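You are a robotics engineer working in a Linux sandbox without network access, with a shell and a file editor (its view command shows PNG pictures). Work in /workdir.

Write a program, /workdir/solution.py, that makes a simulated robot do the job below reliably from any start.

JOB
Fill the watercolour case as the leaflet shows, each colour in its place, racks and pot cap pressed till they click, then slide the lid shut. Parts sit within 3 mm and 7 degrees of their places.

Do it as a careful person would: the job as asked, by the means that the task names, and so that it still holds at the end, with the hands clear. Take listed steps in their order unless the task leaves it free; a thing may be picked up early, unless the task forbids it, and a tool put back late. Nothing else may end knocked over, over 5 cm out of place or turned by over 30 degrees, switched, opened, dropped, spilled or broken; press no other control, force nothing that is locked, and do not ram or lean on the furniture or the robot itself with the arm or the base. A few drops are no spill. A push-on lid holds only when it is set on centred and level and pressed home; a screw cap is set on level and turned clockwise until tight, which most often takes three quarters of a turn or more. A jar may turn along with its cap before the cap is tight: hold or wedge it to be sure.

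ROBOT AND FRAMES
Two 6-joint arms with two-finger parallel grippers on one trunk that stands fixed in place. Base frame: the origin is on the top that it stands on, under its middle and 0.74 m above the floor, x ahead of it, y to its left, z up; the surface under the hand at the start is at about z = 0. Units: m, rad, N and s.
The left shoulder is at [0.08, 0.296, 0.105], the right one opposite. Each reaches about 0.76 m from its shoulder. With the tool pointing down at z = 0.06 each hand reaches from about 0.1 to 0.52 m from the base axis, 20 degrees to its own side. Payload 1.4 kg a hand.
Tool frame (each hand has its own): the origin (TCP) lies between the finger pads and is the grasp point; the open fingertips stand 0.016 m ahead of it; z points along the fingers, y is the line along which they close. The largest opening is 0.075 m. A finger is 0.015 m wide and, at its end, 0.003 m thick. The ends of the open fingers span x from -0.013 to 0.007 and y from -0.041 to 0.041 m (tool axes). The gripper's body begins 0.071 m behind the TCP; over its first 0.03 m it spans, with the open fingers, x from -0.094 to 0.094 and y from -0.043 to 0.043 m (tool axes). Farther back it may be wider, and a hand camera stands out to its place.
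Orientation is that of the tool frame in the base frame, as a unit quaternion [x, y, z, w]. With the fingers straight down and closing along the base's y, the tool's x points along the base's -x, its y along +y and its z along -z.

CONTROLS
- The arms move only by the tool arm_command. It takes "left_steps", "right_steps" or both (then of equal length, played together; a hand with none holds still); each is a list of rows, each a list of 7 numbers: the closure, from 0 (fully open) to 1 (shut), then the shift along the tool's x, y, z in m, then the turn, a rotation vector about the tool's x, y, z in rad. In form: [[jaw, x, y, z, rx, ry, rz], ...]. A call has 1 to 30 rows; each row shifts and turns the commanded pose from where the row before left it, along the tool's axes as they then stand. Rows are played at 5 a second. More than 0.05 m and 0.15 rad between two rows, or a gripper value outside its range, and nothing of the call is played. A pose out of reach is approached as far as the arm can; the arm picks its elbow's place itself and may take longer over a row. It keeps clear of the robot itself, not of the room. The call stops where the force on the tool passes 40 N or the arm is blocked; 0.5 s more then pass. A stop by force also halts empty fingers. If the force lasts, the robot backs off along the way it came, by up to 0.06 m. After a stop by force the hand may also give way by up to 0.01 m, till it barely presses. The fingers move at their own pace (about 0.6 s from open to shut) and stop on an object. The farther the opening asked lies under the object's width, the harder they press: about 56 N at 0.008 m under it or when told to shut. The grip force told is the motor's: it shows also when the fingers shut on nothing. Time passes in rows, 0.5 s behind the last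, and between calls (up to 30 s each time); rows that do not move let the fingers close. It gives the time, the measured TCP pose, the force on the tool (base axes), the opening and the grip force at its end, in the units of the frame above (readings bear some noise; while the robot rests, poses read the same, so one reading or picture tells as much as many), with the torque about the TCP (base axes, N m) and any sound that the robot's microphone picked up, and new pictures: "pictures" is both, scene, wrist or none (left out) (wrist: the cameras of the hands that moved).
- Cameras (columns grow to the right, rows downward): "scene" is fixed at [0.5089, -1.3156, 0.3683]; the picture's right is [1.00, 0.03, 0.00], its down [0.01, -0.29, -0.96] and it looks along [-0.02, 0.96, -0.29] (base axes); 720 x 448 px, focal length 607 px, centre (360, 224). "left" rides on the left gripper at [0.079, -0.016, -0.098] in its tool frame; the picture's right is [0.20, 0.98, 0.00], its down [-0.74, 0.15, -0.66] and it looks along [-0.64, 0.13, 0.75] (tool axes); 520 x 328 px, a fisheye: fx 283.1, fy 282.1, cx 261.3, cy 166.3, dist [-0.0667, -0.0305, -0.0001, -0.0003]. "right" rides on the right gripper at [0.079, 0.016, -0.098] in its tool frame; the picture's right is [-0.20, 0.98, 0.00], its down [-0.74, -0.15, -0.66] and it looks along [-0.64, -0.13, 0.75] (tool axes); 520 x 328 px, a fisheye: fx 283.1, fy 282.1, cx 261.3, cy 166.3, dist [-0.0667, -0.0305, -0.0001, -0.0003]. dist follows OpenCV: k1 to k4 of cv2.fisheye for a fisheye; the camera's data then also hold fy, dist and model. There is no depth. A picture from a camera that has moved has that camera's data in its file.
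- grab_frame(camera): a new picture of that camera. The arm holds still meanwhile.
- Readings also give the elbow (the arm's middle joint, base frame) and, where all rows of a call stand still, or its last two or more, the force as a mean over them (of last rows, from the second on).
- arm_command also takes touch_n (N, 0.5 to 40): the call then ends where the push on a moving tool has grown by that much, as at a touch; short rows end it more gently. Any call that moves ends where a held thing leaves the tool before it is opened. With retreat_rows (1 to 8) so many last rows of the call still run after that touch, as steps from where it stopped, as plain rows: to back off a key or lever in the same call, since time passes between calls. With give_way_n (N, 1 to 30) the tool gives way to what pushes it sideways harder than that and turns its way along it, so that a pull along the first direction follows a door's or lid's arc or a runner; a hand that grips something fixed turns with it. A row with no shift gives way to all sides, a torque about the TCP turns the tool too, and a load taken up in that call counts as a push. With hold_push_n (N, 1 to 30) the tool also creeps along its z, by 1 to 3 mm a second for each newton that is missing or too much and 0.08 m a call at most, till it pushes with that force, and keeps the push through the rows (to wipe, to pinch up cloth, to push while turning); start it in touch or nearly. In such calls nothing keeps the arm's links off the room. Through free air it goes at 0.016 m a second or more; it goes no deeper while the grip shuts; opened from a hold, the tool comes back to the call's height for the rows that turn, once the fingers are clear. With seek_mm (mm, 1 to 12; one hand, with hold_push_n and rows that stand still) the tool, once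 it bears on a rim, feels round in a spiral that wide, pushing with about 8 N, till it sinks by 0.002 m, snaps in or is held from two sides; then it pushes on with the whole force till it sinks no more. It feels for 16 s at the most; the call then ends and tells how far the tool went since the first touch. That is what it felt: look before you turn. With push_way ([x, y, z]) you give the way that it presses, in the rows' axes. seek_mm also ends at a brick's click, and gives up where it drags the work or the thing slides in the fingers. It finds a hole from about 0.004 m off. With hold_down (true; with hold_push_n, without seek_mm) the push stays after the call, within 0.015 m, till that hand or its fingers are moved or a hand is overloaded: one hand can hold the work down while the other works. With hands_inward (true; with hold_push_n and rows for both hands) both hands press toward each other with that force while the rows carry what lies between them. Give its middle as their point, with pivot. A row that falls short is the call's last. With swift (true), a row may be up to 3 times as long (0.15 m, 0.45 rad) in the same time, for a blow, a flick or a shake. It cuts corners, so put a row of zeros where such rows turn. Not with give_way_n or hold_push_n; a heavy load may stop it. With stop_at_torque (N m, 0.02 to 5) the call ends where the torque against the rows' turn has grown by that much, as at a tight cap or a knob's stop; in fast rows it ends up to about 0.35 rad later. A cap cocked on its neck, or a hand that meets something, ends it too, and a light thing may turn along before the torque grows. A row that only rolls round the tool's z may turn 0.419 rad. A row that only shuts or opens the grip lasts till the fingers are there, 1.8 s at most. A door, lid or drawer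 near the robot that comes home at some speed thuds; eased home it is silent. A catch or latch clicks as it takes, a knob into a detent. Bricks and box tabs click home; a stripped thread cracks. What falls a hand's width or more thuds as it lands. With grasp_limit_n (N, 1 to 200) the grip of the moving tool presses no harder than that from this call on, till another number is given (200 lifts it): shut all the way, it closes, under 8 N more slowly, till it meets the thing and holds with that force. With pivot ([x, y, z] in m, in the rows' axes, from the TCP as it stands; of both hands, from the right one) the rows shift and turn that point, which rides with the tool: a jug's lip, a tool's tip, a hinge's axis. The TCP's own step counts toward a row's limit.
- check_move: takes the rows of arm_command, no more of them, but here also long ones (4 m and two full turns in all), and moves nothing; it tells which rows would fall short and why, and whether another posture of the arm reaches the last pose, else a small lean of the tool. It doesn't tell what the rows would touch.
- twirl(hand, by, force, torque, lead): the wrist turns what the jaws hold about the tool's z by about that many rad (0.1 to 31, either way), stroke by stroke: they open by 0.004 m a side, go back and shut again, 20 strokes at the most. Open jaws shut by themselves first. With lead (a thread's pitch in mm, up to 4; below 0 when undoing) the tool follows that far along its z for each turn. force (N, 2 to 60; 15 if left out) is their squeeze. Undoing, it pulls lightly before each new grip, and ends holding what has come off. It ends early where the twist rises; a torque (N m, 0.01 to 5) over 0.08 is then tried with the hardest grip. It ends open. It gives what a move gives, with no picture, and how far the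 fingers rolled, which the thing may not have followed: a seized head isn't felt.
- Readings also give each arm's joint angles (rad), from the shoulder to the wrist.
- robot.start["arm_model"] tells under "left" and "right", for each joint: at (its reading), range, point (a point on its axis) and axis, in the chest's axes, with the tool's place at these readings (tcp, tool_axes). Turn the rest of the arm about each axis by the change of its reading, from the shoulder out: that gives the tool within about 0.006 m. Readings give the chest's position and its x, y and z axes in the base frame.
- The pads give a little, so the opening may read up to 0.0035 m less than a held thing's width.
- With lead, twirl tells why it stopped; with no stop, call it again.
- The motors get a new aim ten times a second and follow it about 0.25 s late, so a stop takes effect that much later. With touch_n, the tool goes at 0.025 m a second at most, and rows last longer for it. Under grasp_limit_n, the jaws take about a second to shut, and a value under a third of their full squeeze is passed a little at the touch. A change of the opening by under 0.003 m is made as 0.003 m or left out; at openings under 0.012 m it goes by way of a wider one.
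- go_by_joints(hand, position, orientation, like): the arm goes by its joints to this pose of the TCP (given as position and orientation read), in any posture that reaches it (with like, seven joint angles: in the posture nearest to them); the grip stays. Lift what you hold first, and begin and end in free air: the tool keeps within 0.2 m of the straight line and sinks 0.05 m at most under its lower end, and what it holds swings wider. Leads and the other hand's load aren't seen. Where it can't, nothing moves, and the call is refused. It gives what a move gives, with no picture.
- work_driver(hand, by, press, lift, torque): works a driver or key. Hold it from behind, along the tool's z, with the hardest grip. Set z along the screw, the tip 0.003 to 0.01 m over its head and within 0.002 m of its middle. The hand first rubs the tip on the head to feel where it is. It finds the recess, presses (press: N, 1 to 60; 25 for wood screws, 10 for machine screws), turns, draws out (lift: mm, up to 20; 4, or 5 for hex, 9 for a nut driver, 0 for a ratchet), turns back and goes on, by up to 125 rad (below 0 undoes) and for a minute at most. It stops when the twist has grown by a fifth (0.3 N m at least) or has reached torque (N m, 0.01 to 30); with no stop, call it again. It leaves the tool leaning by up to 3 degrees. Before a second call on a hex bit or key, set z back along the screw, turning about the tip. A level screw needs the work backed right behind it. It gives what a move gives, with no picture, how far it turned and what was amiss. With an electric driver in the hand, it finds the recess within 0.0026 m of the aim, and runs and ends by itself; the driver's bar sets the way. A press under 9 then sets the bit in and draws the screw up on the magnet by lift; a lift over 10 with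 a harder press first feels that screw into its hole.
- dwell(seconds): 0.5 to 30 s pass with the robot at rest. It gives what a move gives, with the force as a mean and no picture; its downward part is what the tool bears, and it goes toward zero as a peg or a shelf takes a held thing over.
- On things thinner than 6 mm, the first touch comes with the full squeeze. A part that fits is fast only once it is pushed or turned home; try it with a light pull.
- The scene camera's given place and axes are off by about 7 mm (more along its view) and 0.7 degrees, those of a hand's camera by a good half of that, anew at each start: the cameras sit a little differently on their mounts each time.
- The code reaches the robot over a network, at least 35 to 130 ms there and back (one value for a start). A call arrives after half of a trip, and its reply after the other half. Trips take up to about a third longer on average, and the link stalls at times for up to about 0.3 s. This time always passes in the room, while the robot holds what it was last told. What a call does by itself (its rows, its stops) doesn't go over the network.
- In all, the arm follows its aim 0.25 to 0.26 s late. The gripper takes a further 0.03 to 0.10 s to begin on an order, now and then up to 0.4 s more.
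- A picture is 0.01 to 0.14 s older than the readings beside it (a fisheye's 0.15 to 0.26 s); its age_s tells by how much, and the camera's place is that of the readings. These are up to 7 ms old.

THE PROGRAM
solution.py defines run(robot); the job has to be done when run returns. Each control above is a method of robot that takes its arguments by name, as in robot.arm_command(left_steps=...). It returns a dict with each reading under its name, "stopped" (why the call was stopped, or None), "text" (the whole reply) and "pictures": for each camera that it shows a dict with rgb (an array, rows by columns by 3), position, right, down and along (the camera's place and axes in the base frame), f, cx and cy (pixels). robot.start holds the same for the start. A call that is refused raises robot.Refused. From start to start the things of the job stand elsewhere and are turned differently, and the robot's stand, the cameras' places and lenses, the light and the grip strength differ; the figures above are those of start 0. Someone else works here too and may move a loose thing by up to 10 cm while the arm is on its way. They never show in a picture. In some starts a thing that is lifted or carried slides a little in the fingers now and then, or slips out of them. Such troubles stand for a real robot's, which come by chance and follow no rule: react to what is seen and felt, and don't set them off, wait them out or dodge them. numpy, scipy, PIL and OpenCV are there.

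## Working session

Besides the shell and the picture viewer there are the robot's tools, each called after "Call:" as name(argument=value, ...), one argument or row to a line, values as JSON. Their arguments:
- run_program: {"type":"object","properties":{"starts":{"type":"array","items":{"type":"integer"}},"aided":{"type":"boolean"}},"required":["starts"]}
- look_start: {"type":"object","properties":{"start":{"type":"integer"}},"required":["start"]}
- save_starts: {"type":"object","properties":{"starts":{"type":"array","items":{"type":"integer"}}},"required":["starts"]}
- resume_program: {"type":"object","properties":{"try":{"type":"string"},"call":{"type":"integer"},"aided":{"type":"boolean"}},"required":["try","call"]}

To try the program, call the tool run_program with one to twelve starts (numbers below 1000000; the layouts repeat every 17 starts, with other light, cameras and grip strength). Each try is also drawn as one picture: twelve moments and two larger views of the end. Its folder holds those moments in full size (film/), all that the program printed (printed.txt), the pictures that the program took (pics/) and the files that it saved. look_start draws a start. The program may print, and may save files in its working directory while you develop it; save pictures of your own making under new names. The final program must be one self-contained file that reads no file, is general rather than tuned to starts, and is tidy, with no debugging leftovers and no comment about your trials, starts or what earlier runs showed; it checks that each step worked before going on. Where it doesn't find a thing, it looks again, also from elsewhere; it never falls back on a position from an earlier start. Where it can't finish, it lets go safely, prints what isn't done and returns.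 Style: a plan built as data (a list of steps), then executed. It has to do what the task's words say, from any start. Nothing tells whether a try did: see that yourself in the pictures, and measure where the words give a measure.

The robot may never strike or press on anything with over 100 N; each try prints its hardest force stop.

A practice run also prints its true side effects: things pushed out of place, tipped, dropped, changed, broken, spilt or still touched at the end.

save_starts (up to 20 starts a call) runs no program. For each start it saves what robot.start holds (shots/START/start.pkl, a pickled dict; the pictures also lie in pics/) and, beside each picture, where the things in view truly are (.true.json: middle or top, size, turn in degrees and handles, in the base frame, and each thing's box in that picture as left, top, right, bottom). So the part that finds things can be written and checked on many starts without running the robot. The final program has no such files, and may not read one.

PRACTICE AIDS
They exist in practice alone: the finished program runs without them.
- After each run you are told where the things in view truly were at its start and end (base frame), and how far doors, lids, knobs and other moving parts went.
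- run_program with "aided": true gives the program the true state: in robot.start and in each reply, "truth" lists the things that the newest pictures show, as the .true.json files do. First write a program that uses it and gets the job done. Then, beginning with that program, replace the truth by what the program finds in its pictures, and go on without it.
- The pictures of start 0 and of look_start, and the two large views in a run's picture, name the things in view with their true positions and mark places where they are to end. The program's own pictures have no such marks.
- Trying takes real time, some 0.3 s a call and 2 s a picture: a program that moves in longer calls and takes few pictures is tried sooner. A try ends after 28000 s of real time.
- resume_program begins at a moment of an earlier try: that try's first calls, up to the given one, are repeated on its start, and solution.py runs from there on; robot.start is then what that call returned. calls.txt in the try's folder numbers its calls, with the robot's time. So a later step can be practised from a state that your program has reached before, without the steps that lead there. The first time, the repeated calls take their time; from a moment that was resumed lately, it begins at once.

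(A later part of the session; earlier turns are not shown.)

Call:
run_program(
  starts=[212,213,214,215,216,217,218,219,220,221,222,223],
)

```text
start 212: the program ran to its end; ended at 2478 s after 1437 calls; force stops 0; side effects: paints brush is still touched; picture: runs/071_start212/film.png
truly, at the start (base frame, m): watercolour case middle [0.341, 0.202, 0.026], turned 165.0 degrees; paint pan middle [0.298, 0.562, 0.013], turned 44.0 degrees; paint pan middle [0.521, 0.568, 0.007], turned 28.0 degrees; paint pan middle [0.231, 0.463, 0.013], turned 75.0 degrees; paint pan middle [0.363, 0.639, 0.011], turned -58.0 degrees; paint pan middle [0.221, 0.671, 0.007], turned -108.0 degrees; paint pan middle [0.336, 0.45, 0.013], turned -53.0 degrees; paint pan middle [0.074, 0.55, 0.007], turned -89.0 degrees; paint pan middle [0.382, 0.398, 0.013], turned -12.0 degrees; paint pan middle [0.132, 0.563, 0.007], turned -124.0 degrees; paint pan middle [0.479, 0.595, 0.013], turned 70.0 degrees; mixing well middle [0.091, -0.041, 0.009], turned -148.0 degrees; mixing well middle [0.161, -0.082, 0.009], turned -87.0 degrees; rinsing pot middle [0.247, -0.164, 0.018], turned -155.0 degrees; travel brush middle [0.307, -0.071, 0.018], turned -90.0 degrees; sliding lid middle [0.417, -0.07, 0.025], turned -90.0 degrees
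truly, at the end (base frame, m): watercolour case middle [0.341, 0.202, 0.026], turned 165.0 degrees; paint pan middle [0.421, 0.155, 0.021], turned -14.0 degrees; paint pan middle [0.398, 0.16, 0.021], turned -14.0 degrees; paint pan middle [0.375, 0.167, 0.021], turned -15.0 degrees; paint pan middle [0.352, 0.172, 0.021], turned 164.0 degrees; paint pan middle [0.328, 0.178, 0.021], turned 165.0 degrees; paint pan middle [0.434, 0.204, 0.021], turned -16.0 degrees; paint pan middle [0.411, 0.211, 0.021], turned 166.0 degrees; paint pan middle [0.388, 0.216, 0.021], turned -15.0 degrees; paint pan middle [0.364, 0.223, 0.021], turned 165.0 degrees; paint pan middle [0.341, 0.229, 0.021], turned -15.0 degrees; mixing well middle [0.249, 0.256, 0.021], turned -90.0 degrees; mixing well middle [0.286, 0.246, 0.021], turned 50.0 degrees; rinsing pot middle [0.253, 0.196, 0.024], turned -179.0 degrees; travel brush middle [0.094, -0.547, 0.172], turned 95.0 degrees; sliding lid middle [0.417, -0.07, 0.025], turned -90.0 degrees
orange pan: the orange pan would not go in
brush: the case is not where it was
brush: there is no place to put the brush
brush: there is no place to put the brush
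brush: there is no place to put the brush
brush: there is no place to put the brush
brush: there is no place to put the brush
brush: there is no place to put the brush
brush: there is no place to put the brush
brush: there is no place to put the brush
brush: there is no place to put the brush
brush: there is no place to put the brush
brush: there is no place to put the brush
LEFT ['brush', 'lid', 'shut the lid'] calls 1437 clock 2477.4 real 2190

start 213: the program ran to its end; ended at 1410 s after 745 calls; force stops 0; side effects: none; picture: runs/071_start213/film.png
truly, at the start (base frame, m): watercolour case middle [0.352, 0.247, 0.026], turned 31.0 degrees; paint pan middle [0.197, 0.564, 0.012], turned -104.0 degrees; paint pan middle [0.349, 0.553, 0.013], turned 13.0 degrees; paint pan middle [0.203, 0.408, 0.013], turned 91.0 degrees; paint pan middle [0.376, 0.617, 0.013], turned -70.0 degrees; paint pan middle [0.272, 0.468, 0.013], turned -49.0 degrees; paint pan middle [0.508, 0.417, 0.013], turned -50.0 degrees; paint pan middle [0.204, 0.655, 0.013], turned -19.0 degrees; paint pan middle [0.453, 0.657, 0.013], turned -177.0 degrees; paint pan middle [0.132, 0.432, 0.007], turned -85.0 degrees; paint pan middle [0.407, 0.492, 0.013], turned -74.0 degrees; mixing well middle [0.254, -0.013, 0.015], turned 78.0 degrees; mixing well middle [0.117, -0.051, 0.009], turned 151.0 degrees; rinsing pot middle [0.131, -0.177, 0.012], turned 52.0 degrees; travel brush middle [0.307, -0.071, 0.018], turned -90.0 degrees; sliding lid middle [0.433, -0.031, 0.025], turned 89.0 degrees
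truly, at the end (base frame, m): watercolour case middle [0.282, 0.195, 0.026], turned -107.0 degrees; paint pan middle [0.333, 0.274, 0.021], turned 73.0 degrees; paint pan middle [0.326, 0.251, 0.021], turned -107.0 degrees; paint pan middle [0.319, 0.228, 0.021], turned -107.0 degrees; paint pan middle [0.312, 0.205, 0.021], turned 73.0 degrees; paint pan middle [0.305, 0.182, 0.021], turned -107.0 degrees; paint pan middle [0.283, 0.288, 0.021], turned 73.0 degrees; paint pan middle [0.276, 0.265, 0.021], turned -107.0 degrees; paint pan middle [0.269, 0.243, 0.021], turned 73.0 degrees; paint pan middle [0.262, 0.22, 0.021], turned 73.0 degrees; paint pan middle [0.255, 0.197, 0.021], turned 73.0 degrees; mixing well middle [0.234, 0.142, 0.021], turned 35.0 degrees; mixing well middle [0.223, 0.106, 0.021], turned 117.0 degrees; rinsing pot middle [0.283, 0.108, 0.024], turned -175.0 degrees; travel brush middle [0.293, 0.232, 0.031], turned -107.0 degrees; sliding lid middle [0.28, 0.192, 0.053], turned 73.0 degrees
warm rack: the warm rack is not to be seen in its seat
lid: the lid is not where it was
LEFT [] calls 745 clock 1407.5 real 1253

start 214: the program ran to its end; ended at 2555 s after 1448 calls; force stops 1, the hardest at 40 N; side effects: none; picture: runs/071_start214/film.png
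truly, at the start (base frame, m): watercolour case middle [0.374, -0.371, 0.026], turned 59.0 degrees; paint pan middle [0.121, -0.162, 0.013], turned -10.0 degrees; paint pan middle [0.382, -0.049, 0.013], turned 47.0 degrees; paint pan middle [0.105, -0.076, 0.013], turned 2.0 degrees; paint pan middle [0.338, -0.013, 0.013], turned -78.0 degrees; paint pan middle [0.204, -0.104, 0.013], turned 56.0 degrees; paint pan middle [0.139, -0.224, 0.011], turned -62.0 degrees; paint pan middle [0.159, -0.019, 0.013], turned -50.0 degrees; paint pan middle [0.125, -0.348, 0.007], turned 108.0 degrees; paint pan middle [0.281, -0.177, 0.013], turned -45.0 degrees; mixing well middle [0.51, -0.483, 0.015], turned -118.0 degrees; mixing well middle [0.554, -0.593, 0.015], turned -63.0 degrees; rinsing pot middle [0.601, -0.754, 0.012], turned -72.0 degrees; travel brush middle [0.609, -0.521, 0.018], turned -46.0 degrees; sliding lid middle [0.778, -0.49, 0.023], turned 102.0 degrees; pan rack middle [0.241, 0.087, 0.011], turned -22.0 degrees
truly, at the end (base frame, m): watercolour case middle [0.411, -0.666, 0.026], turned 128.0 degrees; paint pan middle [0.447, -0.753, 0.021], turned 128.0 degrees; paint pan middle [0.432, -0.734, 0.021], turned 128.0 degrees; paint pan middle [0.416, -0.715, 0.021], turned -52.0 degrees; paint pan middle [0.402, -0.695, 0.021], turned -52.0 degrees; paint pan middle [0.387, -0.676, 0.021], turned 128.0 degrees; paint pan middle [0.488, -0.72, 0.021], turned 129.0 degrees; paint pan middle [0.472, -0.701, 0.021], turned 129.0 degrees; paint pan middle [0.458, -0.682, 0.021], turned -51.0 degrees; paint pan middle [0.443, -0.663, 0.021], turned 128.0 degrees; paint pan middle [0.428, -0.645, 0.021], turned -51.0 degrees; mixing well middle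 [0.395, -0.596, 0.021], turned 171.0 degrees; mixing well middle [0.371, -0.566, 0.021], turned 95.0 degrees; rinsing pot middle [0.338, -0.618, 0.024], turned 19.0 degrees; travel brush middle [0.436, -0.697, 0.031], turned 128.0 degrees; sliding lid middle [0.408, -0.663, 0.053], turned 128.0 degrees
red pan: the pan is not where it was
teal pan: the pan is not where it was
teal pan: the pan is not where it was
brown pan: the pan is not where it was
pot cap: the cap is not where it was
pot cap: the cap is not where it was
pot cap: the cap is not where it was
pot cap: the cap is not where it was
pot cap: the right arm was held up: stopped in row 1 (right hand): the force on the tool passed its limit at 40 N (the readings are from after the stop); the commanded pose is now the measured one
LEFT [] calls 1448 clock 2555.3 real 1844

start 215: the program ran to its end; ended at 5101 s after 3110 calls; force stops 0; side effects: none; picture: runs/071_start215/film.png
truly, at the start (base frame, m): watercolour case middle [0.297, 0.238, 0.026], turned -159.0 degrees; paint pan middle [0.238, 0.6, 0.013], turned 21.0 degrees; paint pan middle [0.341, 0.647, 0.013], turned 125.0 degrees; paint pan middle [0.286, 0.443, 0.013], turned 32.0 degrees; paint pan middle [0.401, 0.656, 0.013], turned -132.0 degrees; paint pan middle [0.208, 0.653, 0.013], turned 57.0 degrees; paint pan middle [0.411, 0.429, 0.013], turned 127.0 degrees; paint pan middle [0.186, 0.43, 0.01], turned 179.0 degrees; paint pan middle [0.492, 0.426, 0.013], turned -130.0 degrees; paint pan middle [0.291, 0.63, 0.013], turned 2.0 degrees; paint pan middle [0.347, 0.438, 0.013], turned -116.0 degrees; mixing well middle [0.06, -0.094, 0.009], turned -170.0 degrees; mixing well middle [0.249,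 -0.214, 0.012], turned -23.0 degrees; rinsing pot middle [0.306, -0.185, 0.018], turned -1.0 degrees; travel brush middle [0.307, -0.071, 0.018], turned -90.0 degrees; sliding lid middle [0.417, -0.079, 0.025], turned 93.0 degrees
truly, at the end (base frame, m): watercolour case middle [0.296, 0.238, 0.026], turned -159.0 degrees; paint pan middle [0.238, 0.6, 0.013], turned 21.0 degrees; paint pan middle [0.341, 0.647, 0.013], turned 125.0 degrees; paint pan middle [0.286, 0.443, 0.013], turned 32.0 degrees; paint pan middle [0.412, 0.661, 0.013], turned -133.0 degrees; paint pan middle [0.208, 0.653, 0.013], turned 57.0 degrees; paint pan middle [0.41, 0.429, 0.013], turned 127.0 degrees; paint pan middle [0.186, 0.43, 0.01], turned 180.0 degrees; paint pan middle [0.492, 0.426, 0.013], turned -130.0 degrees; paint pan middle [0.291, 0.63, 0.013], turned 2.0 degrees; paint pan middle [0.347, 0.438, 0.013], turned -116.0 degrees; mixing well middle [0.06, -0.094, 0.009], turned -170.0 degrees; rinsing pot middle [0.306, -0.185, 0.018], turned -1.0 degrees; travel brush middle [0.307, -0.071, 0.018], turned -90.0 degrees; sliding lid middle [0.417, -0.079, 0.025], turned 93.0 degrees; pan rack middle [0.393, 0.655, 0.019], turned -65.0 degrees
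warm rack: the rack is not where it was
warm rack: the rack was not gripped
cool rack: the rack was not gripped
cool rack: the left arm was held up: stopped in row 3 (left hand): the held thing left the tool; the commanded pose is now the measured one
cool rack: the cool rack was not found
cool rack: the cool rack was not found
cool rack: the cool rack was not found
cool rack: the cool rack was not found
cool rack: the cool rack was not found
cool rack: the cool rack was not found
cool rack: the cool rack was not found
cool rack: the cool rack was not found
cool rack: the cool rack was not found
cool rack: the cool rack was not found
LEFT ['cool rack', 'click the cool rack', 'yellow pan'] calls 3110 clock 5100.8 real 4101

start 216: the program ran to its end; ended at 2284 s after 1209 calls; force stops 0; side effects: none; picture: runs/071_start216/film.png
truly, at the start (base frame, m): watercolour case middle [0.333, -0.402, 0.026], turned 131.0 degrees; paint pan middle [0.032, -0.117, 0.01], turned 48.0 degrees; paint pan middle [0.382, 0.007, 0.01], turned -100.0 degrees; paint pan middle [0.134, -0.262, 0.007], turned -52.0 degrees; paint pan middle [0.252, -0.066, 0.013], turned -24.0 degrees; paint pan middle [0.144, -0.183, 0.013], turned -29.0 degrees; paint pan middle [0.325, -0.051, 0.013], turned 118.0 degrees; paint pan middle [0.106, -0.137, 0.013], turned -161.0 degrees; paint pan middle [0.219, 0.014, 0.013], turned -7.0 degrees; paint pan middle [0.117, -0.03, 0.013], turned -113.0 degrees; paint pan middle [0.281, -0.177, 0.013], turned -45.0 degrees; mixing well middle [0.482, -0.511, 0.015], turned 104.0 degrees; mixing well middle [0.549, -0.582, 0.015], turned 134.0 degrees; rinsing pot middle [0.627, -0.711, 0.016], turned -155.0 degrees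; travel brush middle [0.621, -0.54, 0.018], turned -45.0 degrees; sliding lid middle [0.714, -0.455, 0.025], turned -35.0 degrees
truly, at the end (base frame, m): watercolour case middle [0.434, -0.687, 0.026], turned 137.0 degrees; paint pan middle [0.483, -0.767, 0.021], turned -43.0 degrees; paint pan middle [0.465, -0.751, 0.021], turned 137.0 degrees; paint pan middle [0.447, -0.734, 0.021], turned -43.0 degrees; paint pan middle [0.429, -0.718, 0.021], turned -43.0 degrees; paint pan middle [0.412, -0.701, 0.021], turned -43.0 degrees; paint pan middle [0.518, -0.729, 0.021], turned -43.0 degrees; paint pan middle [0.5, -0.713, 0.021], turned 137.0 degrees; paint pan middle [0.483, -0.696, 0.021], turned -44.0 degrees; paint pan middle [0.465, -0.68, 0.021], turned 137.0 degrees; paint pan middle [0.448, -0.663, 0.021], turned -44.0 degrees; mixing well middle [0.409, -0.621, 0.021], turned 152.0 degrees; mixing well middle [0.381, -0.595, 0.021], turned 102.0 degrees; rinsing pot middle [0.355, -0.65, 0.024], turned -29.0 degrees; travel brush middle [0.464, -0.714, 0.031], turned 137.0 degrees; sliding lid middle [0.431, -0.685, 0.053], turned -43.0 degrees
warm rack: the rack is not where it was
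orange pan: the orange pan would not go in
red pan: the pan is not where it was
red pan: the red pan would not go in
purple pan: the pan is not where it was
LEFT [] calls 1209 clock 2284.4 real 2049

start 217: the program ran to its end; ended at 3269 s after 1950 calls; force stops 0; side effects: none; picture: runs/071_start217/film.png
truly, at the start (base frame, m): watercolour case middle [0.206, 0.1, 0.026], turned -155.0 degrees; paint pan middle [0.243, 0.46, 0.013], turned 23.0 degrees; paint pan middle [0.385, 0.415, 0.013], turned -30.0 degrees; paint pan middle [0.125, 0.418, 0.007], turned 81.0 degrees; paint pan middle [0.446, 0.555, 0.013], turned 92.0 degrees; paint pan middle [0.214, 0.525, 0.013], turned 110.0 degrees; paint pan middle [0.48, 0.281, 0.01], turned -87.0 degrees; paint pan middle [0.29, 0.327, 0.013], turned -131.0 degrees; paint pan middle [0.409, 0.334, 0.013], turned 169.0 degrees; paint pan middle [0.264, 0.53, 0.013], turned 117.0 degrees; paint pan middle [0.531, 0.522, 0.01], turned 10.0 degrees; mixing well middle [0.099, -0.06, 0.009], turned 167.0 degrees; mixing well middle [0.207, -0.115, 0.015], turned -117.0 degrees; rinsing pot middle [0.284, -0.314, 0.015], turned 120.0 degrees; travel brush middle [0.307, -0.171, 0.018], turned -90.0 degrees; sliding lid middle [0.456, -0.224, 0.024], turned 93.0 degrees
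truly, at the end (base frame, m): watercolour case middle [0.369, 0.137, 0.026], turned -127.0 degrees; paint pan middle [0.444, 0.193, 0.021], turned 52.0 degrees; paint pan middle [0.429, 0.173, 0.021], turned 52.0 degrees; paint pan middle [0.415, 0.155, 0.021], turned 53.0 degrees; paint pan middle [0.4, 0.136, 0.021], turned 52.0 degrees; paint pan middle [0.385, 0.117, 0.021], turned 52.0 degrees; paint pan middle [0.403, 0.224, 0.021], turned 53.0 degrees; paint pan middle [0.388, 0.205, 0.021], turned -127.0 degrees; paint pan middle [0.373, 0.187, 0.021], turned -127.0 degrees; paint pan middle [0.359, 0.167, 0.021], turned 54.0 degrees; paint pan middle [0.344, 0.148, 0.021], turned 52.0 degrees; mixing well middle [0.306, 0.104, 0.021], turned -113.0 degrees; mixing well middle [0.283, 0.074, 0.021], turned -117.0 degrees; travel brush middle [0.393, 0.169, 0.031], turned -128.0 degrees; sliding lid middle [0.366, 0.135, 0.053], turned 53.0 degrees; pan rack middle [0.415, 0.155, 0.015], turned -128.0 degrees
cool rack: the left arm was held up: stopped in row 6 (left hand): the held thing left the tool; the commanded pose is now the measured one
orange pan: the pan is not where it was
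black pan: the black pan would not go in
pot: the right arm was held up: stopped in row 7 (right hand): the held thing left the tool; the commanded pose is now the measured one
pot: the pot was not found
pot: the pot was not found
pot: the pot was not found
pot: the pot was not found
pot: the pot was not found
LEFT [] calls 1950 clock 3267.4 real 2488

start 218: the program ran to its end; ended at 1937 s after 1100 calls; force stops 1, the hardest at 40 N; side effects: none; picture: runs/071_start218/film.png
truly, at the start (base frame, m): watercolour case middle [0.273, -0.245, 0.026], turned -16.0 degrees; paint pan middle [0.267, -0.037, 0.013], turned 38.0 degrees; paint pan middle [0.497, -0.071, 0.013], turned -32.0 degrees; paint pan middle [0.132, -0.061, 0.007], turned 94.0 degrees; paint pan middle [0.373, 0.124, 0.013], turned 2.0 degrees; paint pan middle [0.127, -0.01, 0.007], turned -64.0 degrees; paint pan middle [0.439, 0.17, 0.01], turned -91.0 degrees; paint pan middle [0.321, -0.087, 0.013], turned 30.0 degrees; paint pan middle [0.211, 0.142, 0.013], turned -151.0 degrees; paint pan middle [0.325, 0.169, 0.011], turned 11.0 degrees; mixing well middle [0.15, -0.616, 0.009], turned 53.0 degrees; mixing well middle [0.104, -0.534, 0.009], turned -87.0 degrees; rinsing pot middle [0.249, -0.533, 0.018], turned 110.0 degrees; travel brush middle [0.311, -0.583, 0.018], turned -90.0 degrees; sliding lid middle [0.49, -0.653, 0.023], turned 179.0 degrees; pan rack middle [0.49, 0.016, 0.011], turned 45.0 degrees
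truly, at the end (base frame, m): watercolour case middle [0.265, -0.251, 0.026], turned -93.0 degrees; paint pan middle [0.296, -0.162, 0.021], turned -94.0 degrees; paint pan middle [0.295, -0.186, 0.021], turned 86.0 degrees; paint pan middle [0.292, -0.234, 0.021], turned 86.0 degrees; paint pan middle [0.291, -0.258, 0.021], turned 86.0 degrees; paint pan middle [0.244, -0.159, 0.021], turned 87.0 degrees; paint pan middle [0.242, -0.208, 0.021], turned -93.0 degrees; paint pan middle [0.241, -0.231, 0.021], turned 87.0 degrees; paint pan middle [0.239, -0.256, 0.021], turned 87.0 degrees; mixing well middle [0.232, -0.313, 0.021], turned -94.0 degrees; rinsing pot middle [0.289, -0.335, 0.024], turned 63.0 degrees; travel brush middle [0.267, -0.216, 0.031], turned -93.0 degrees; sliding lid middle [0.265, -0.254, 0.053], turned 87.0 degrees; pan rack middle [0.241, -0.207, 0.015], turned -93.0 degrees; pan rack middle [0.293, -0.21, 0.015], turned 86.0 degrees; pot cap middle [0.289, -0.335, 0.035], turned -19.0 degrees
warm rack: the rack is not where it was
blue pan: the pan is not where it was
blue pan: the pan is not where it was
blue pan: the pan is not where it was
black pan: the pan is not where it was
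black pan: the right arm was held up: stopped in row 7 (right hand): the force on the tool passed its limit at 40 N (the readings are from after the stop); the commanded pose is now the measured one
LEFT [] calls 1100 clock 1937.0 real 1585

start 219: the program ran to its end; ended at 1793 s after 1016 calls; force stops 1, the hardest at 53 N; side effects: none; picture: runs/071_start219/film.png
truly, at the start (base frame, m): watercolour case middle [0.427, -0.301, 0.026], turned 67.0 degrees; paint pan middle [0.185, -0.189, 0.013], turned -172.0 degrees; paint pan middle [0.378, -0.092, 0.013], turned 148.0 degrees; paint pan middle [0.024, -0.084, 0.01], turned 15.0 degrees; paint pan middle [0.35, -0.137, 0.013], turned 18.0 degrees; paint pan middle [0.125, -0.253, 0.007], turned 76.0 degrees; paint pan middle [0.249, -0.068, 0.013], turned 154.0 degrees; paint pan middle [0.122, -0.181, 0.013], turned 162.0 degrees; paint pan middle [0.362, 0.018, 0.011], turned 142.0 degrees; paint pan middle [0.267, -0.2, 0.013], turned -28.0 degrees; paint pan middle [0.172, -0.066, 0.013], turned -3.0 degrees; mixing well middle [0.436, -0.719, 0.009], turned -132.0 degrees; mixing well middle [0.603, -0.687, 0.012], turned 79.0 degrees; rinsing pot middle [0.464, -0.63, 0.012], turned 143.0 degrees; travel brush middle [0.621, -0.54, 0.018], turned -45.0 degrees; sliding lid middle [0.793, -0.474, 0.024], turned 16.0 degrees
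truly, at the end (base frame, m): watercolour case middle [0.427, -0.691, 0.026], turned 135.0 degrees; paint pan middle [0.471, -0.773, 0.021], turned -45.0 degrees; paint pan middle [0.455, -0.756, 0.021], turned -45.0 degrees; paint pan middle [0.438, -0.739, 0.021], turned -45.0 degrees; paint pan middle [0.421, -0.722, 0.021], turned 135.0 degrees; paint pan middle [0.404, -0.705, 0.021], turned 135.0 degrees; paint pan middle [0.509, -0.736, 0.021], turned -45.0 degrees; paint pan middle [0.492, -0.719, 0.021], turned 135.0 degrees; paint pan middle [0.475, -0.703, 0.021], turned 135.0 degrees; paint pan middle [0.458, -0.686, 0.021], turned -45.0 degrees; paint pan middle [0.441, -0.668, 0.021], turned -45.0 degrees; mixing well middle [0.403, -0.625, 0.021], turned 94.0 degrees; mixing well middle [0.376, -0.598, 0.021], turned -93.0 degrees; rinsing pot middle [0.348, -0.652, 0.024], turned 155.0 degrees; travel brush middle [0.456, -0.72, 0.031], turned 135.0 degrees; sliding lid middle [0.424, -0.689, 0.053], turned -45.0 degrees
red pan: the pan is not where it was
red pan: the pan is not where it was
outer well: the right arm was held up: stopped in row 9 (right hand): the force on the tool passed its limit at 53 N (the readings are from after the stop); the commanded pose is now the measured one
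lid: the right arm was held up: stopped in row 6 (right hand): the held thing left the tool; the commanded pose is now the measured one
LEFT [] calls 1016 clock 1792.7 real 1434

start 220: the program ran to its end; ended at 1702 s after 907 calls; force stops 0; side effects: none; picture: runs/071_start220/film.png
truly, at the start (base frame, m): watercolour case middle [0.316, -0.392, 0.026], turned 50.0 degrees; paint pan middle [0.174, -0.298, 0.007], turned -163.0 degrees; paint pan middle [0.268, 0.035, 0.013], turned -88.0 degrees; paint pan middle [0.134, -0.03, 0.013], turned -45.0 degrees; paint pan middle [0.12, -0.11, 0.013], turned 121.0 degrees; paint pan middle [0.246, 0.137, 0.007], turned -131.0 degrees; paint pan middle [0.064, -0.153, 0.007], turned 44.0 degrees; paint pan middle [0.221, -0.116, 0.013], turned 57.0 degrees; paint pan middle [0.16, -0.197, 0.013], turned 66.0 degrees; paint pan middle [0.34, -0.163, 0.012], turned -176.0 degrees; mixing well middle [0.705, -0.644, 0.012], turned 60.0 degrees; mixing well middle [0.583, -0.551, 0.015], turned -174.0 degrees; rinsing pot middle [0.505, -0.584, 0.016], turned 42.0 degrees; travel brush middle [0.622, -0.533, 0.018], turned -46.0 degrees; sliding lid middle [0.7, -0.457, 0.025], turned -46.0 degrees; pan rack middle [0.363, -0.045, 0.011], turned 145.0 degrees
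truly, at the end (base frame, m): watercolour case middle [0.423, -0.671, 0.026], turned 131.0 degrees; paint pan middle [0.462, -0.757, 0.021], turned 131.0 degrees; paint pan middle [0.446, -0.738, 0.021], turned -49.0 degrees; paint pan middle [0.43, -0.72, 0.021], turned -49.0 degrees; paint pan middle [0.414, -0.702, 0.021], turned -49.0 degrees; paint pan middle [0.398, -0.683, 0.021], turned 131.0 degrees; paint pan middle [0.501, -0.723, 0.021], turned -49.0 degrees; paint pan middle [0.485, -0.704, 0.021], turned 131.0 degrees; paint pan middle [0.469, -0.686, 0.021], turned 131.0 degrees; paint pan middle [0.453, -0.667, 0.021], turned 131.0 degrees; paint pan middle [0.438, -0.649, 0.021], turned -49.0 degrees; mixing well middle [0.378, -0.574, 0.021], turned 137.0 degrees; mixing well middle [0.403, -0.603, 0.021], turned -4.0 degrees; rinsing pot middle [0.348, -0.626, 0.024], turned 178.0 degrees; travel brush middle [0.45, -0.702, 0.031], turned 131.0 degrees; sliding lid middle [0.421, -0.668, 0.053], turned -49.0 degrees
pot cap: the cap is not where it was
LEFT [] calls 907 clock 1702.3 real 1403

start 221: the program ran to its end; ended at 1533 s after 838 calls; force stops 0; side effects: none; picture: runs/071_start221/film.png
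truly, at the start (base frame, m): watercolour case middle [0.394, -0.317, 0.026], turned 71.0 degrees; paint pan middle [0.171, -0.229, 0.013], turned 55.0 degrees; paint pan middle [0.207, -0.104, 0.013], turned -45.0 degrees; paint pan middle [0.051, -0.128, 0.012], turned -8.0 degrees; paint pan middle [0.194, -0.061, 0.013], turned 137.0 degrees; paint pan middle [0.209, -0.199, 0.013], turned -113.0 degrees; paint pan middle [0.206, 0.014, 0.013], turned 133.0 degrees; paint pan middle [0.161, -0.294, 0.007], turned -25.0 degrees; paint pan middle [0.255, 0.076, 0.013], turned 75.0 degrees; paint pan middle [0.109, -0.178, 0.013], turned -159.0 degrees; paint pan middle [0.156, -0.003, 0.013], turned -171.0 degrees; mixing well middle [0.504, -0.503, 0.015], turned -45.0 degrees; mixing well middle [0.708, -0.622, 0.015], turned 32.0 degrees; rinsing pot middle [0.52, -0.76, 0.012], turned -139.0 degrees; travel brush middle [0.621, -0.54, 0.018], turned -45.0 degrees; sliding lid middle [0.698, -0.462, 0.025], turned -45.0 degrees
truly, at the end (base frame, m): watercolour case middle [0.426, -0.698, 0.026], turned 129.0 degrees; paint pan middle [0.463, -0.784, 0.021], turned 129.0 degrees; paint pan middle [0.448, -0.765, 0.021], turned -51.0 degrees; paint pan middle [0.432, -0.747, 0.021], turned -51.0 degrees; paint pan middle [0.417, -0.728, 0.021], turned 129.0 degrees; paint pan middle [0.401, -0.71, 0.021], turned 129.0 degrees; paint pan middle [0.503, -0.751, 0.021], turned 130.0 degrees; paint pan middle [0.488, -0.732, 0.021], turned -50.0 degrees; paint pan middle [0.472, -0.714, 0.021], turned 130.0 degrees; paint pan middle [0.457, -0.696, 0.021], turned -51.0 degrees; paint pan middle [0.442, -0.677, 0.021], turned 129.0 degrees; mixing well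 middle [0.408, -0.629, 0.021], turned -6.0 degrees; mixing well middle [0.384, -0.599, 0.021], turned -98.0 degrees; rinsing pot middle [0.352, -0.651, 0.024], turned -44.0 degrees; travel brush middle [0.452, -0.729, 0.031], turned 129.0 degrees; sliding lid middle [0.424, -0.695, 0.053], turned -51.0 degrees
yellow pan: the pan was not gripped
black pan: the pan is not where it was
LEFT [] calls 838 clock 1532.6 real 1237

start 222: the program ran to its end; ended at 1754 s after 964 calls; force stops 0; side effects: none; picture: runs/071_start222/film.png
truly, at the start (base frame, m): watercolour case middle [0.386, -0.365, 0.026], turned 29.0 degrees; paint pan middle [0.141, -0.054, 0.013], turned 134.0 degrees; paint pan middle [0.401, -0.018, 0.011], turned 112.0 degrees; paint pan middle [0.174, -0.086, 0.013], turned -141.0 degrees; paint pan middle [0.384, -0.127, 0.01], turned 61.0 degrees; paint pan middle [0.11, -0.178, 0.013], turned -142.0 degrees; paint pan middle [0.319, 0.061, 0.01], turned 45.0 degrees; paint pan middle [0.245, 0.094, 0.013], turned -80.0 degrees; paint pan middle [0.116, -0.361, 0.007], turned -34.0 degrees; paint pan middle [0.338, -0.147, 0.013], turned -176.0 degrees; mixing well middle [0.441, -0.592, 0.009], turned -121.0 degrees; mixing well middle [0.703, -0.658, 0.012], turned 138.0 degrees; rinsing pot middle [0.454, -0.706, 0.012], turned 125.0 degrees; travel brush middle [0.621, -0.54, 0.018], turned -45.0 degrees; sliding lid middle [0.741, -0.525, 0.025], turned 136.0 degrees; pan rack middle [0.308, -0.004, 0.011], turned -45.0 degrees
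truly, at the end (base frame, m): watercolour case middle [0.477, -0.727, 0.026], turned 132.0 degrees; paint pan middle [0.517, -0.811, 0.021], turned 132.0 degrees; paint pan middle [0.501, -0.793, 0.021], turned 132.0 degrees; paint pan middle [0.485, -0.776, 0.021], turned -48.0 degrees; paint pan middle [0.469, -0.758, 0.021], turned 132.0 degrees; paint pan middle [0.453, -0.74, 0.021], turned -48.0 degrees; paint pan middle [0.556, -0.776, 0.021], turned 133.0 degrees; paint pan middle [0.54, -0.758, 0.021], turned -47.0 degrees; paint pan middle [0.523, -0.741, 0.021], turned -47.0 degrees; paint pan middle [0.507, -0.723, 0.021], turned 133.0 degrees; paint pan middle [0.492, -0.705, 0.021], turned -48.0 degrees; mixing well middle [0.455, -0.659, 0.021], turned -33.0 degrees; mixing well middle [0.43, -0.631, 0.021], turned -163.0 degrees; rinsing pot middle [0.399, -0.684, 0.024], turned -144.0 degrees; travel brush middle [0.502, -0.755, 0.031], turned 132.0 degrees; sliding lid middle [0.475, -0.724, 0.053], turned 132.0 degrees
brown pan: the brown pan would not go in
outer well: the well did not come along
LEFT [] calls 964 clock 1754.2 real 1428

start 223: the program ran to its end; ended at 1213 s after 646 calls; force stops 0; side effects: none; picture: runs/071_start223/film.png
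truly, at the start (base frame, m): watercolour case middle [0.264, -0.086, 0.026], turned -180.0 degrees; paint pan middle [0.278, 0.137, 0.013], turned 71.0 degrees; paint pan middle [0.41, 0.34, 0.013], turned -19.0 degrees; paint pan middle [0.219, 0.355, 0.013], turned -133.0 degrees; paint pan middle [0.425, 0.141, 0.013], turned 63.0 degrees; paint pan middle [0.193, 0.261, 0.013], turned -104.0 degrees; paint pan middle [0.356, 0.354, 0.013], turned 121.0 degrees; paint pan middle [0.269, 0.277, 0.013], turned 174.0 degrees; paint pan middle [0.476, 0.14, 0.013], turned -114.0 degrees; paint pan middle [0.17, 0.177, 0.01], turned -173.0 degrees; paint pan middle [0.345, 0.133, 0.013], turned 158.0 degrees; mixing well middle [0.195, -0.247, 0.013], turned 144.0 degrees; mixing well middle [0.253, -0.366, 0.015], turned -131.0 degrees; rinsing pot middle [0.164, -0.354, 0.012], turned -179.0 degrees; travel brush middle [0.307, -0.371, 0.018], turned -90.0 degrees; sliding lid middle [0.417, -0.37, 0.025], turned -90.0 degrees
truly, at the end (base frame, m): watercolour case middle [0.383, -0.061, 0.026], turned 114.0 degrees; paint pan middle [0.394, -0.154, 0.021], turned -66.0 degrees; paint pan middle [0.385, -0.132, 0.021], turned -67.0 degrees; paint pan middle [0.375, -0.11, 0.021], turned -67.0 degrees; paint pan middle [0.366, -0.088, 0.021], turned 113.0 degrees; paint pan middle [0.357, -0.066, 0.021], turned -66.0 degrees; paint pan middle [0.442, -0.133, 0.021], turned 113.0 degrees; paint pan middle [0.432, -0.111, 0.021], turned 113.0 degrees; paint pan middle [0.423, -0.089, 0.021], turned 113.0 degrees; paint pan middle [0.413, -0.067, 0.021], turned 113.0 degrees; paint pan middle [0.404, -0.045, 0.021], turned 113.0 degrees; mixing well middle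 [0.384, 0.01, 0.021], turned -18.0 degrees; mixing well middle [0.369, 0.045, 0.021], turned 180.0 degrees; travel brush middle [0.399, -0.099, 0.031], turned 114.0 degrees; sliding lid middle [0.382, -0.057, 0.053], turned -66.0 degrees; pan rack middle [0.423, -0.089, 0.015], turned -67.0 degrees
LEFT [] calls 646 clock 1211.3 real 1097
```

```bash
cd /workdir; W=170 ./ev.sh 071_start212 0 2000 | grep -A22 "STEP brush" | head -40; cat src/j_grasps.py
```

```text
622 STEP brush s20 892s
622 == brush right True cost 0.0 r 0.33 tilt 1>30 w 9 c 0.0
627 spot brush [0.71] [-2.1 -2.8 6.8 | -0.0 0.0 0.3] tilt 1
631 gap 7.6 35.5 [ 0.4 -0.4  0.6]
635 held [0.82, 0.86, 0.86] 38 [-0.4 -0.1 -0.5 | 0.0 0.5 0.8] gap 7.6
638 lay [5653.7 965.1 1024.1 | 323.1 111.0 154.8] [-2.6 -2.1  1.6]
640 TROUBLE brush the case is not where it was t1 1059s
683 search 9 views; found [] 18
683 TROUBLE brush there is no place to put the brush t2 1151s
821 search 39 views; found [(lid, (0.91))] 18
821 TROUBLE brush there is no place to put the brush t3 1332s
861 search 9 views; found [] 18
861 TROUBLE brush there is no place to put the brush t4 1399s
902 search 9 views; found [] 18
902 TROUBLE brush there is no place to put the brush t5 1460s
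1034 search 38 views; found [(lid, (0.91))] 18
1034 TROUBLE brush there is no place to put the brush t6 1617s
1071 search 8 views; found [] 18
1071 TROUBLE brush there is no place to put the brush t7 1680s
1108 search 8 views; found [] 18
1108 TROUBLE brush there is no place to put the brush t8 1738s
1234 search 36 views; found [(lid, (0.92))] 18
1234 TROUBLE brush there is no place to put the brush t9 1892s


# ---------------------------------------------------------------- choosing grasps

HOVER, SPARE, CUP_WALL = 0.055, 0.014, 0.002
AWKWARD = 3.0       # a part that costs more to take is drawn nearer first
TIP = MM * np.array([[-6, 0, 16], [7, 0, 16]])      # the corners of a fingertip, in the tool frame


@dataclass(eq=False)
class Grasp:
    T: np.ndarray       # the tool in the part's frame as it takes hold
    shut: np.ndarray    # the same once the fingers have shut and lined the part up
    opening: float
    width: float
    cost: float         # of taking the part so
    fitting: float      # the cost of leading it into its seat so
    by_rim: bool = False


def across(centre, lever, width, swings, turn=np.eye(4), most=30, skews=(0,), cost=0.0, floor=-np.inf):
    """Grasps that close along the y axis of turn, swung about it from straight down and skewed; in mm and degrees."""
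    poses = turn @ rot_y(np.multiply(swings, DEG)) @ DOWN
    poses[:, :3, 3] = MM * (centre - poses[:, :3, 2] * lever)
    grasps = []
    for T, swing in zip(poses @ pose(-PAD), swings):
        T[2, 3] += max(0, MM * floor - apply(T, TIP)[:, 2].min())
        for skew in skews if abs(swing) < 55 else (0,):
            askew = pose(MM * np.array(centre)) @ rot_z(skew * DEG) @ pose(-MM * np.array(centre))
            grasps.append(Grasp(askew @ T, T, MM * (width + 0.2 * abs(skew)) + SPARE, MM * width,
                                cost + abs(skew) / 20, (swing / 15) ** 2 if abs(swing) <= most else np.inf))
    return grasps


def overturned(kind, grasps):
    """The like of some grasps for a part that lies upside down."""
    return [replace(grasp, T=kind.overturn @ grasp.T, shut=kind.overturn @ grasp.shut, fitting=np.inf) for grasp in grasps]


def astride(kind, back, height, tilt, gap, end):
    """The tool in a cup's frame, tilted from straight down, with one fingertip so far back from its wall and the other a gap away."""
    return shift(0, -kind.half[0] - back, height) @ rot_x(tilt) @ shift(0, gap / 2, 0.016) @ rot_z(end) @ DOWN @ shift(-PAD[0])


def by_the_rim(kind):
    """Slanting grasps of a cup's near wall, for one that is too far away to be taken across."""
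    tall = 2 * kind.half[2]
    return [Grasp(astride(kind, 0.005, 0.008, tilt, opening, end), astride(kind, 0, tall - 0.006, 0, CUP_WALL, end), opening, CUP_WALL,
                  AWKWARD, np.inf, True)
            for tilt, end in zip(*combinations(np.arange(36, 80, 4) * DEG, HALF_TURN)) for opening in [tall / np.sin(tilt) + 0.004]]


ROUND_ABOUT, FROM_ABOVE, ASKEW = np.arange(-180, 180, 7.5), np.arange(-52.5, 53, 7.5), (0, -12, 12)
GRASPS = {
    "pan": across((0, 0, 7), (5, 9, 4), 30, ROUND_ABOUT, skews=ASKEW) + across((0, 0, 7), (5, 9, 2), 20, ROUND_ABOUT, rot_z(np.pi / 2), -1),
    "rack": across((0, 0, 5), (0, 0, 2.5), 37, FROM_ABOVE, skews=ASKEW, floor=1.5),
    "well": across((0, 0, 8.5), (0, 0, 5), 32, ROUND_ABOUT) + by_the_rim(WELL_KIND),
    "pot": across((0, 0, 12), (0, 0, 6), 38, ROUND_ABOUT) + by_the_rim(POT_KIND),
    "cap": across((0, 0, 4.5), (0, 0, 1), 43, FROM_ABOVE, floor=1.2)
    + overturned(CAP_KIND, across((0, 0, 4.5), (0, 0, 1), 43, FROM_ABOVE[FROM_ABOVE <= 0], floor=1.2)),
    "brush": [grasp for end in HALF_TURN for x in (0, -25, 25, -70)
              for grasp in across((x, 0, 0), (0, 0, 0), 9, FROM_ABOVE, rot_z(end), 30 if abs(x) < 30 else -1, cost=abs(x) / 50, floor=-3.7)],
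    "lid": across((0, 0, 12), (0, 0, 1), 14, FROM_ABOVE, most=23, skews=ASKEW, floor=6),
    "case": [grasp for end in HALF_TURN
             for centre, width, yaw in [((x, y, 37), 10, 0) for x in (-90, -45, 0, 45, 90) for y in (70, -70)] + [((-124, 0, 37), 8, np.pi / 2)]
             for grasp in across(centre, (0, 0, 0), width, (0, -15, 15, -30, 30), rot_z(yaw + end), cost=abs(centre[0]) / 100)],
    "board": [grasp for end in HALF_TURN for y in (55, -48)
              for grasp in across((-48, y, 11), (0, 0, 0), 18, FROM_ABOVE, rot_z(np.pi / 2 + end), floor=7.5)],
}


def hover(T, height=HOVER):
    """The pose that a tool pose is approached from."""
    return pose(height * unit(UP - T[..., :3, 2])) @ T


def tool_costs(room, arm, tools, opening, boxes, leeway=0.02):
    """How awkward it is to bring the tool to each pose from its hover; infinite where that can't be done."""
    q = inverse(arm.root, np.array([tools, hover(tools, 0.012), hover(tools)]))
    slack, tilt = arm.slack(q).min(0), tilt_of(tools @ DOWN)
    costs, able = np.full(slack.shape, np.inf), (slack > leeway) & (tilt < 65 * DEG)
    if able.any():
        q = q[:, able]
        gaps = in_batches(lambda some: room.clearance(arm, some, opening, None, boxes, planning=True), q.swapaxes(0, 1), 100).T
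        gaps[0] += 0.002
        costs[able] = (np.where(gaps.min(0) > 0.002, ramp(gaps.min(0), 0.006, 0.002) + 2 * ramp(gaps[1:].min(0), 0.006, 0.002), np.inf)
                       + 3 * ramp(arm.self_gap(q[0], opening), 0.014, 0.003) + 1.5 * ramp((q - arm.bend(q))[0, :, 2], 0.7, 0.42)
                       + 0.03 * np.abs(q[0, :, 4:]) @ (3, 1))
    for T in room.mishaps:
        costs += 1.5 * ramp(norm(tools[..., :3, 3] - T[:3, 3]), 0.12, 0.07) * ramp(norm(norm(tools[..., :3, :3] - T[:3, :3])), 0.6, 0.15)
    return costs + (tilt / (45 * DEG)) ** 2 + 0.6 * ramp(slack, 0.25, 0.02)


def grasp_costs(room, arm, grasps, poses, boxes, taking, seating):
    """How awkward each grasp of a part is at each of its poses."""
    openings = np.array([grasp.opening - 0.004 * seating for grasp in grasps])
    tools = poses @ np.array([grasp.T if taking else grasp.shut for grasp in grasps])[:, None]
    costs = np.zeros(tools.shape[:2]) + np.array([[grasp.cost if taking else 0] for grasp in grasps])
    for opening in np.unique(openings):
        costs[openings == opening] += tool_costs(room, arm, tools[openings == opening], opening, boxes, 0.14 if seating else 0.02)
    return costs


def uneven(room, kind, poses):
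    """Whether a part at each pose would lie on or by the edge of a board."""
    rim = kind.rim[::4]
    return np.ptp(room.ground(apply(poses, rim + 0.008 * unit(rim * (1, 1, 0)))), axis=-1) > 0


def free_places(room, part, arms):
    """A few level poses on even ground, clear of other things, that the arms reach with ease."""
    kind, points = part.kind, bench_points(room)
    points[:, 2] = room.ground(points)
    boxes = [(T, np.subtract(low, high[2] / 2), np.add(high, high[2] / 2)) for T, low, high in room.boxes([part]) if high[2] > BOARD_HEIGHT]
    reaches = np.array([norm(points[:, :2] - arm.root[:2]) for arm in arms])
    places = []
    for arm, reach in zip(arms, reaches):
        for yaw in [0] if kind.round else np.arange(0, (2 if kind is BRUSH_KIND else 1) * np.pi, np.pi / 4):
            poses = pose(points) @ rot_z(heading(points - arm.root) + yaw)
            gaps = room.plan_gap(poses, kind.rim, boxes)
            costs = np.where(gaps > 0.008, 3 * ramp(gaps, 0.04, 0.005), np.inf) + 3 * uneven(room, kind, poses)
            for off in (reach - 0.3, reach - 0.41, reach - 0.52, np.abs(reaches - 0.33).max(0)):
                best = (costs + 8 * np.abs(off) + norm(points - part.middle)).argmin()
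                places += [poses[best]] * bool(np.isfinite(costs[best]))
                costs = costs + ramp(norm(points - points[best]), 0.1, 0.03)
    return places


@dataclass
class Move:
    arm: Arm
    grasp: Grasp
    start: np.ndarray       # of the part's equal poses at either end, those that the grasp goes with
    end: np.ndarray
    cost: float = 0.0       # of taking the part
    last: bool = False      # whether it ends in the seat


def leaning(kind, T, place, degrees):
    """A part at rest at T, and the same tipped onto its edges by so much, about the axes of a level place."""
    middle = apply(T, kind.middle)
    poses = pose(middle) @ rot(degrees * DEG * np.vstack([0 * UP, place[:3, :2].T, -place[:3, :2].T])) @ pose(-middle) @ T
    lows = apply(poses, kind.rim)[..., 2].min(-1)
    return pose(np.outer(lows[0] - lows, UP)) @ poses


def first_move(room, arms, part, seat, fitters=()):
    """The first of the easiest moves, with regrasps where needed, by which one of the fitters seats a part.

    Without a seat the part is to stand upright anywhere. None if there are no such moves.
    """
    kind, holder = part.kind, next((arm for arm in arms if arm.held is part), None)
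    grasps = [grasp for grasp in GRASPS[kind.name] if part.T[2, 2] > 0.9 or not grasp.by_rim]
    grasps += [replace(holder.grasp, shut=inv(holder.hold), cost=np.inf, fitting=np.inf)] if holder else []
    toppled = len(kind.rests) > 1 and bool(holder or part.T[2, 2] < 0.7)

    def options(poses, taking, skip=(), seating=False):
        """By arm and grasp, the least cost at some poses, of which the first is preferred, and the equal pose that has it."""
        poses = (np.reshape(poses, (-1, 1, 4, 4)) @ kind.symmetry).reshape(-1, 4, 4)
        costs = np.array([grasp_costs(room, arm, grasps, poses, room.boxes([part, *skip]), taking, seating) for arm in arms])
        costs[..., len(kind.symmetry):] += 1
        tools = poses @ np.array([grasp.T for grasp in grasps])[:, None]
        top = apply(poses[0], kind.middle) + np.abs(poses[0, 2, :3]) @ kind.half * UP
        for lookouts in [tools] * (seating or taking) + [hover(tools)] * taking:
            eyes = np.array([apply(lookouts, arm.mount[:3, 3]) for arm in arms]).reshape(-1, 3)
            costs += 0.7 * room.behind_walls(eyes, top).reshape(costs.shape)
        return [costs.min(-1), poses[costs.argmin(-1)]]

    def stop(place, rest, lean):
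        """The options for setting the part down on a place and for taking it again."""
        T = room.settled(kind, place @ rest)
        return options(leaning(kind, T, place, lean) if toppled else T, False), options(T, True)

    def price(a, b):
        return 1.5 + (a[0] + b[0]).min()

    here, goals = options(part.T, True), []
    if holder:
        here[0] = np.where([[arm is holder and grasp is grasps[-1] for grasp in grasps] for arm in arms], 0, np.inf)
    if seat is not None:
        beneath = [other for other in room.parts if other.seat is not None and other.kind is HOLDERS.get(kind)
                   and norm((other.T - seat)[:2, 3]) < other.kind.half.max()]
        goals = [options(seat, False, beneath, True)]
        goals[0][0] = 2 * goals[0][0] + [[grasp.fitting if arm in fitters else np.inf for grasp in grasps] for arm in arms]
    ways = [(price(here, goal), goal) for goal in goals]
    if np.isfinite(here[0]).any() and min([cost for cost, _ in ways], default=np.inf) > 3.5:
        places = free_places(room, part, arms)
        stops = [stop(place, kind.rests[0], 28) for place in places]
        onward = [(min((price(up, goal) for goal in goals), default=0), down) for down, up in stops]
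        ways += [(price(here, down) + cost, down) for cost, down in onward]
        if not any(np.isfinite(cost) for cost, _ in ways):
            ends, lean = HALF_TURN + np.pi / 2 * kind.round, 0 if kind is CAP_KIND else 20
            stops += [stop(place @ rot_z(end), rest, lean) for place in places for end in ends for rest in kind.rests[1:3] * toppled]
            ways += [(price(here, down) + min(price(up, stand) + cost for cost, stand in onward), down) for down, up in stops]
    cost, there = min(ways, key=lambda way: way[0], default=(np.inf, None))
    if not np.isfinite(cost):
        return None
    best = np.unravel_index((here[0] + there[0]).argmin(), here[0].shape)
    return Move(arms[best[0]], grasps[best[1]], here[1][best], there[1][best], here[0][best], any(there is goal for goal in goals))


def farthest_move(room, arms, part, path):
    """The move that slides a thing farthest along a path of poses, and the poses that it takes it through."""
    grasps, options = [grasp for grasp in GRASPS[part.kind.name] if np.array_equal(grasp.T, grasp.shut)], []
    for arm in arms:
        for poses in path @ part.kind.symmetry[:, None]:
            tools = poses[:, None] @ np.array([grasp.T for grasp in grasps])
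            costs = tool_costs(room, arm, tools[0], grasps[0].opening, room.boxes([part]))
            able = np.isfinite(tool_costs(room, arm, tools, grasps[0].opening, []))
            for grasp, cost, count, T in zip(grasps, costs, np.cumprod(able, 0).sum(0), tools[0]):
                options.append((cost + grasp.cost + 3 * norm(T[:3, 3] - arm.root) - count, arm, grasp, poses[:count]))
    cost, arm, grasp, poses = min(options, key=lambda option: option[0])
    if not np.isfinite(cost) or len(poses) < 2:
        raise Trouble(f"the {part.kind.name} is out of reach")
    return Move(arm, grasp, poses[0], poses[-1]), poses
```

```bash
cd /workdir && awk '$1>=622 && $1<=641' runs/071_start212/notes.txt | cut -c1-170; cat > t143.py <<'E'
from dl import *
w=loadck('071_start212','t2');room=w.room;arm=w.busy
print([ (a.name,a.held and a.held.kind.name) for a in w.arms])
arm=[a for a in w.arms if a.held][0];part=arm.held
print(mm(between(inv(arm.grasp.shut),arm.hold)))
P=free_places(room,part,[arm]);print(len(P))
for dz in (0,.001,.002,.004):
    n=0
    for place in P:
        T=shift(z=dz)@room.settled(part.kind,place@part.kind.rests[0])
        c=tool_costs(room,arm,T@part.kind.symmetry@inv(arm.hold),arm.grasp.opening,room.boxes([part]));n+=np.isfinite(c).sum()
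    print(dz,n)
E
python3 t143.py; python3 vw.py 071_start212 635 637 640 -s 1.2 -c 3 >/dev/null
```

```text
622 PRESSED None
622 STEP brush s20 892s
622 == brush right True cost 0.0 r 0.33 tilt 1>30 w 9 c 0.0
627 spot brush None ['0.71'] [-2.1 -2.8 6.8 | -0.0 0.0 0.3] tilt 1
629 feel: seen 8.4 felt [1.5 1.5] [-0.2  0.8  4.3] step 14 depth 8
629 miss [3.2 1.  8.3]
631 gap 7.6 35.5 [ 0.4 -0.4  0.6]
635 held ['0.82', '0.86', '0.86'] 38 [-0.4 -0.1 -0.5 | 0.0 0.5 0.8] gap 7.6
635 case 0.69 n 349 [-2.9 2.7 3.5 | 0.4 0.3 0.7]
637 case 0.70 n 330 [-4.5 1.3 4.2 | 0.4 0.4 -0.0]
638 lay [5653.7 965.1 1024.1 | 323.1 111.0 154.8] None [-2.6 -2.1  1.6]
640 case 0.43 n 301 [8.0 -3.2 -3.1 | 2.2 -0.6 -0.2]
640 EXC 
640 TROUBLE brush the case is not where it was t1 1059s
[('left', None), ('right', 'brush')]
[-0.8 -0.1 -1.1 | 0.0 0.5 0.8]
32
0 0
0.001 15
0.002 14
0.004 42
```

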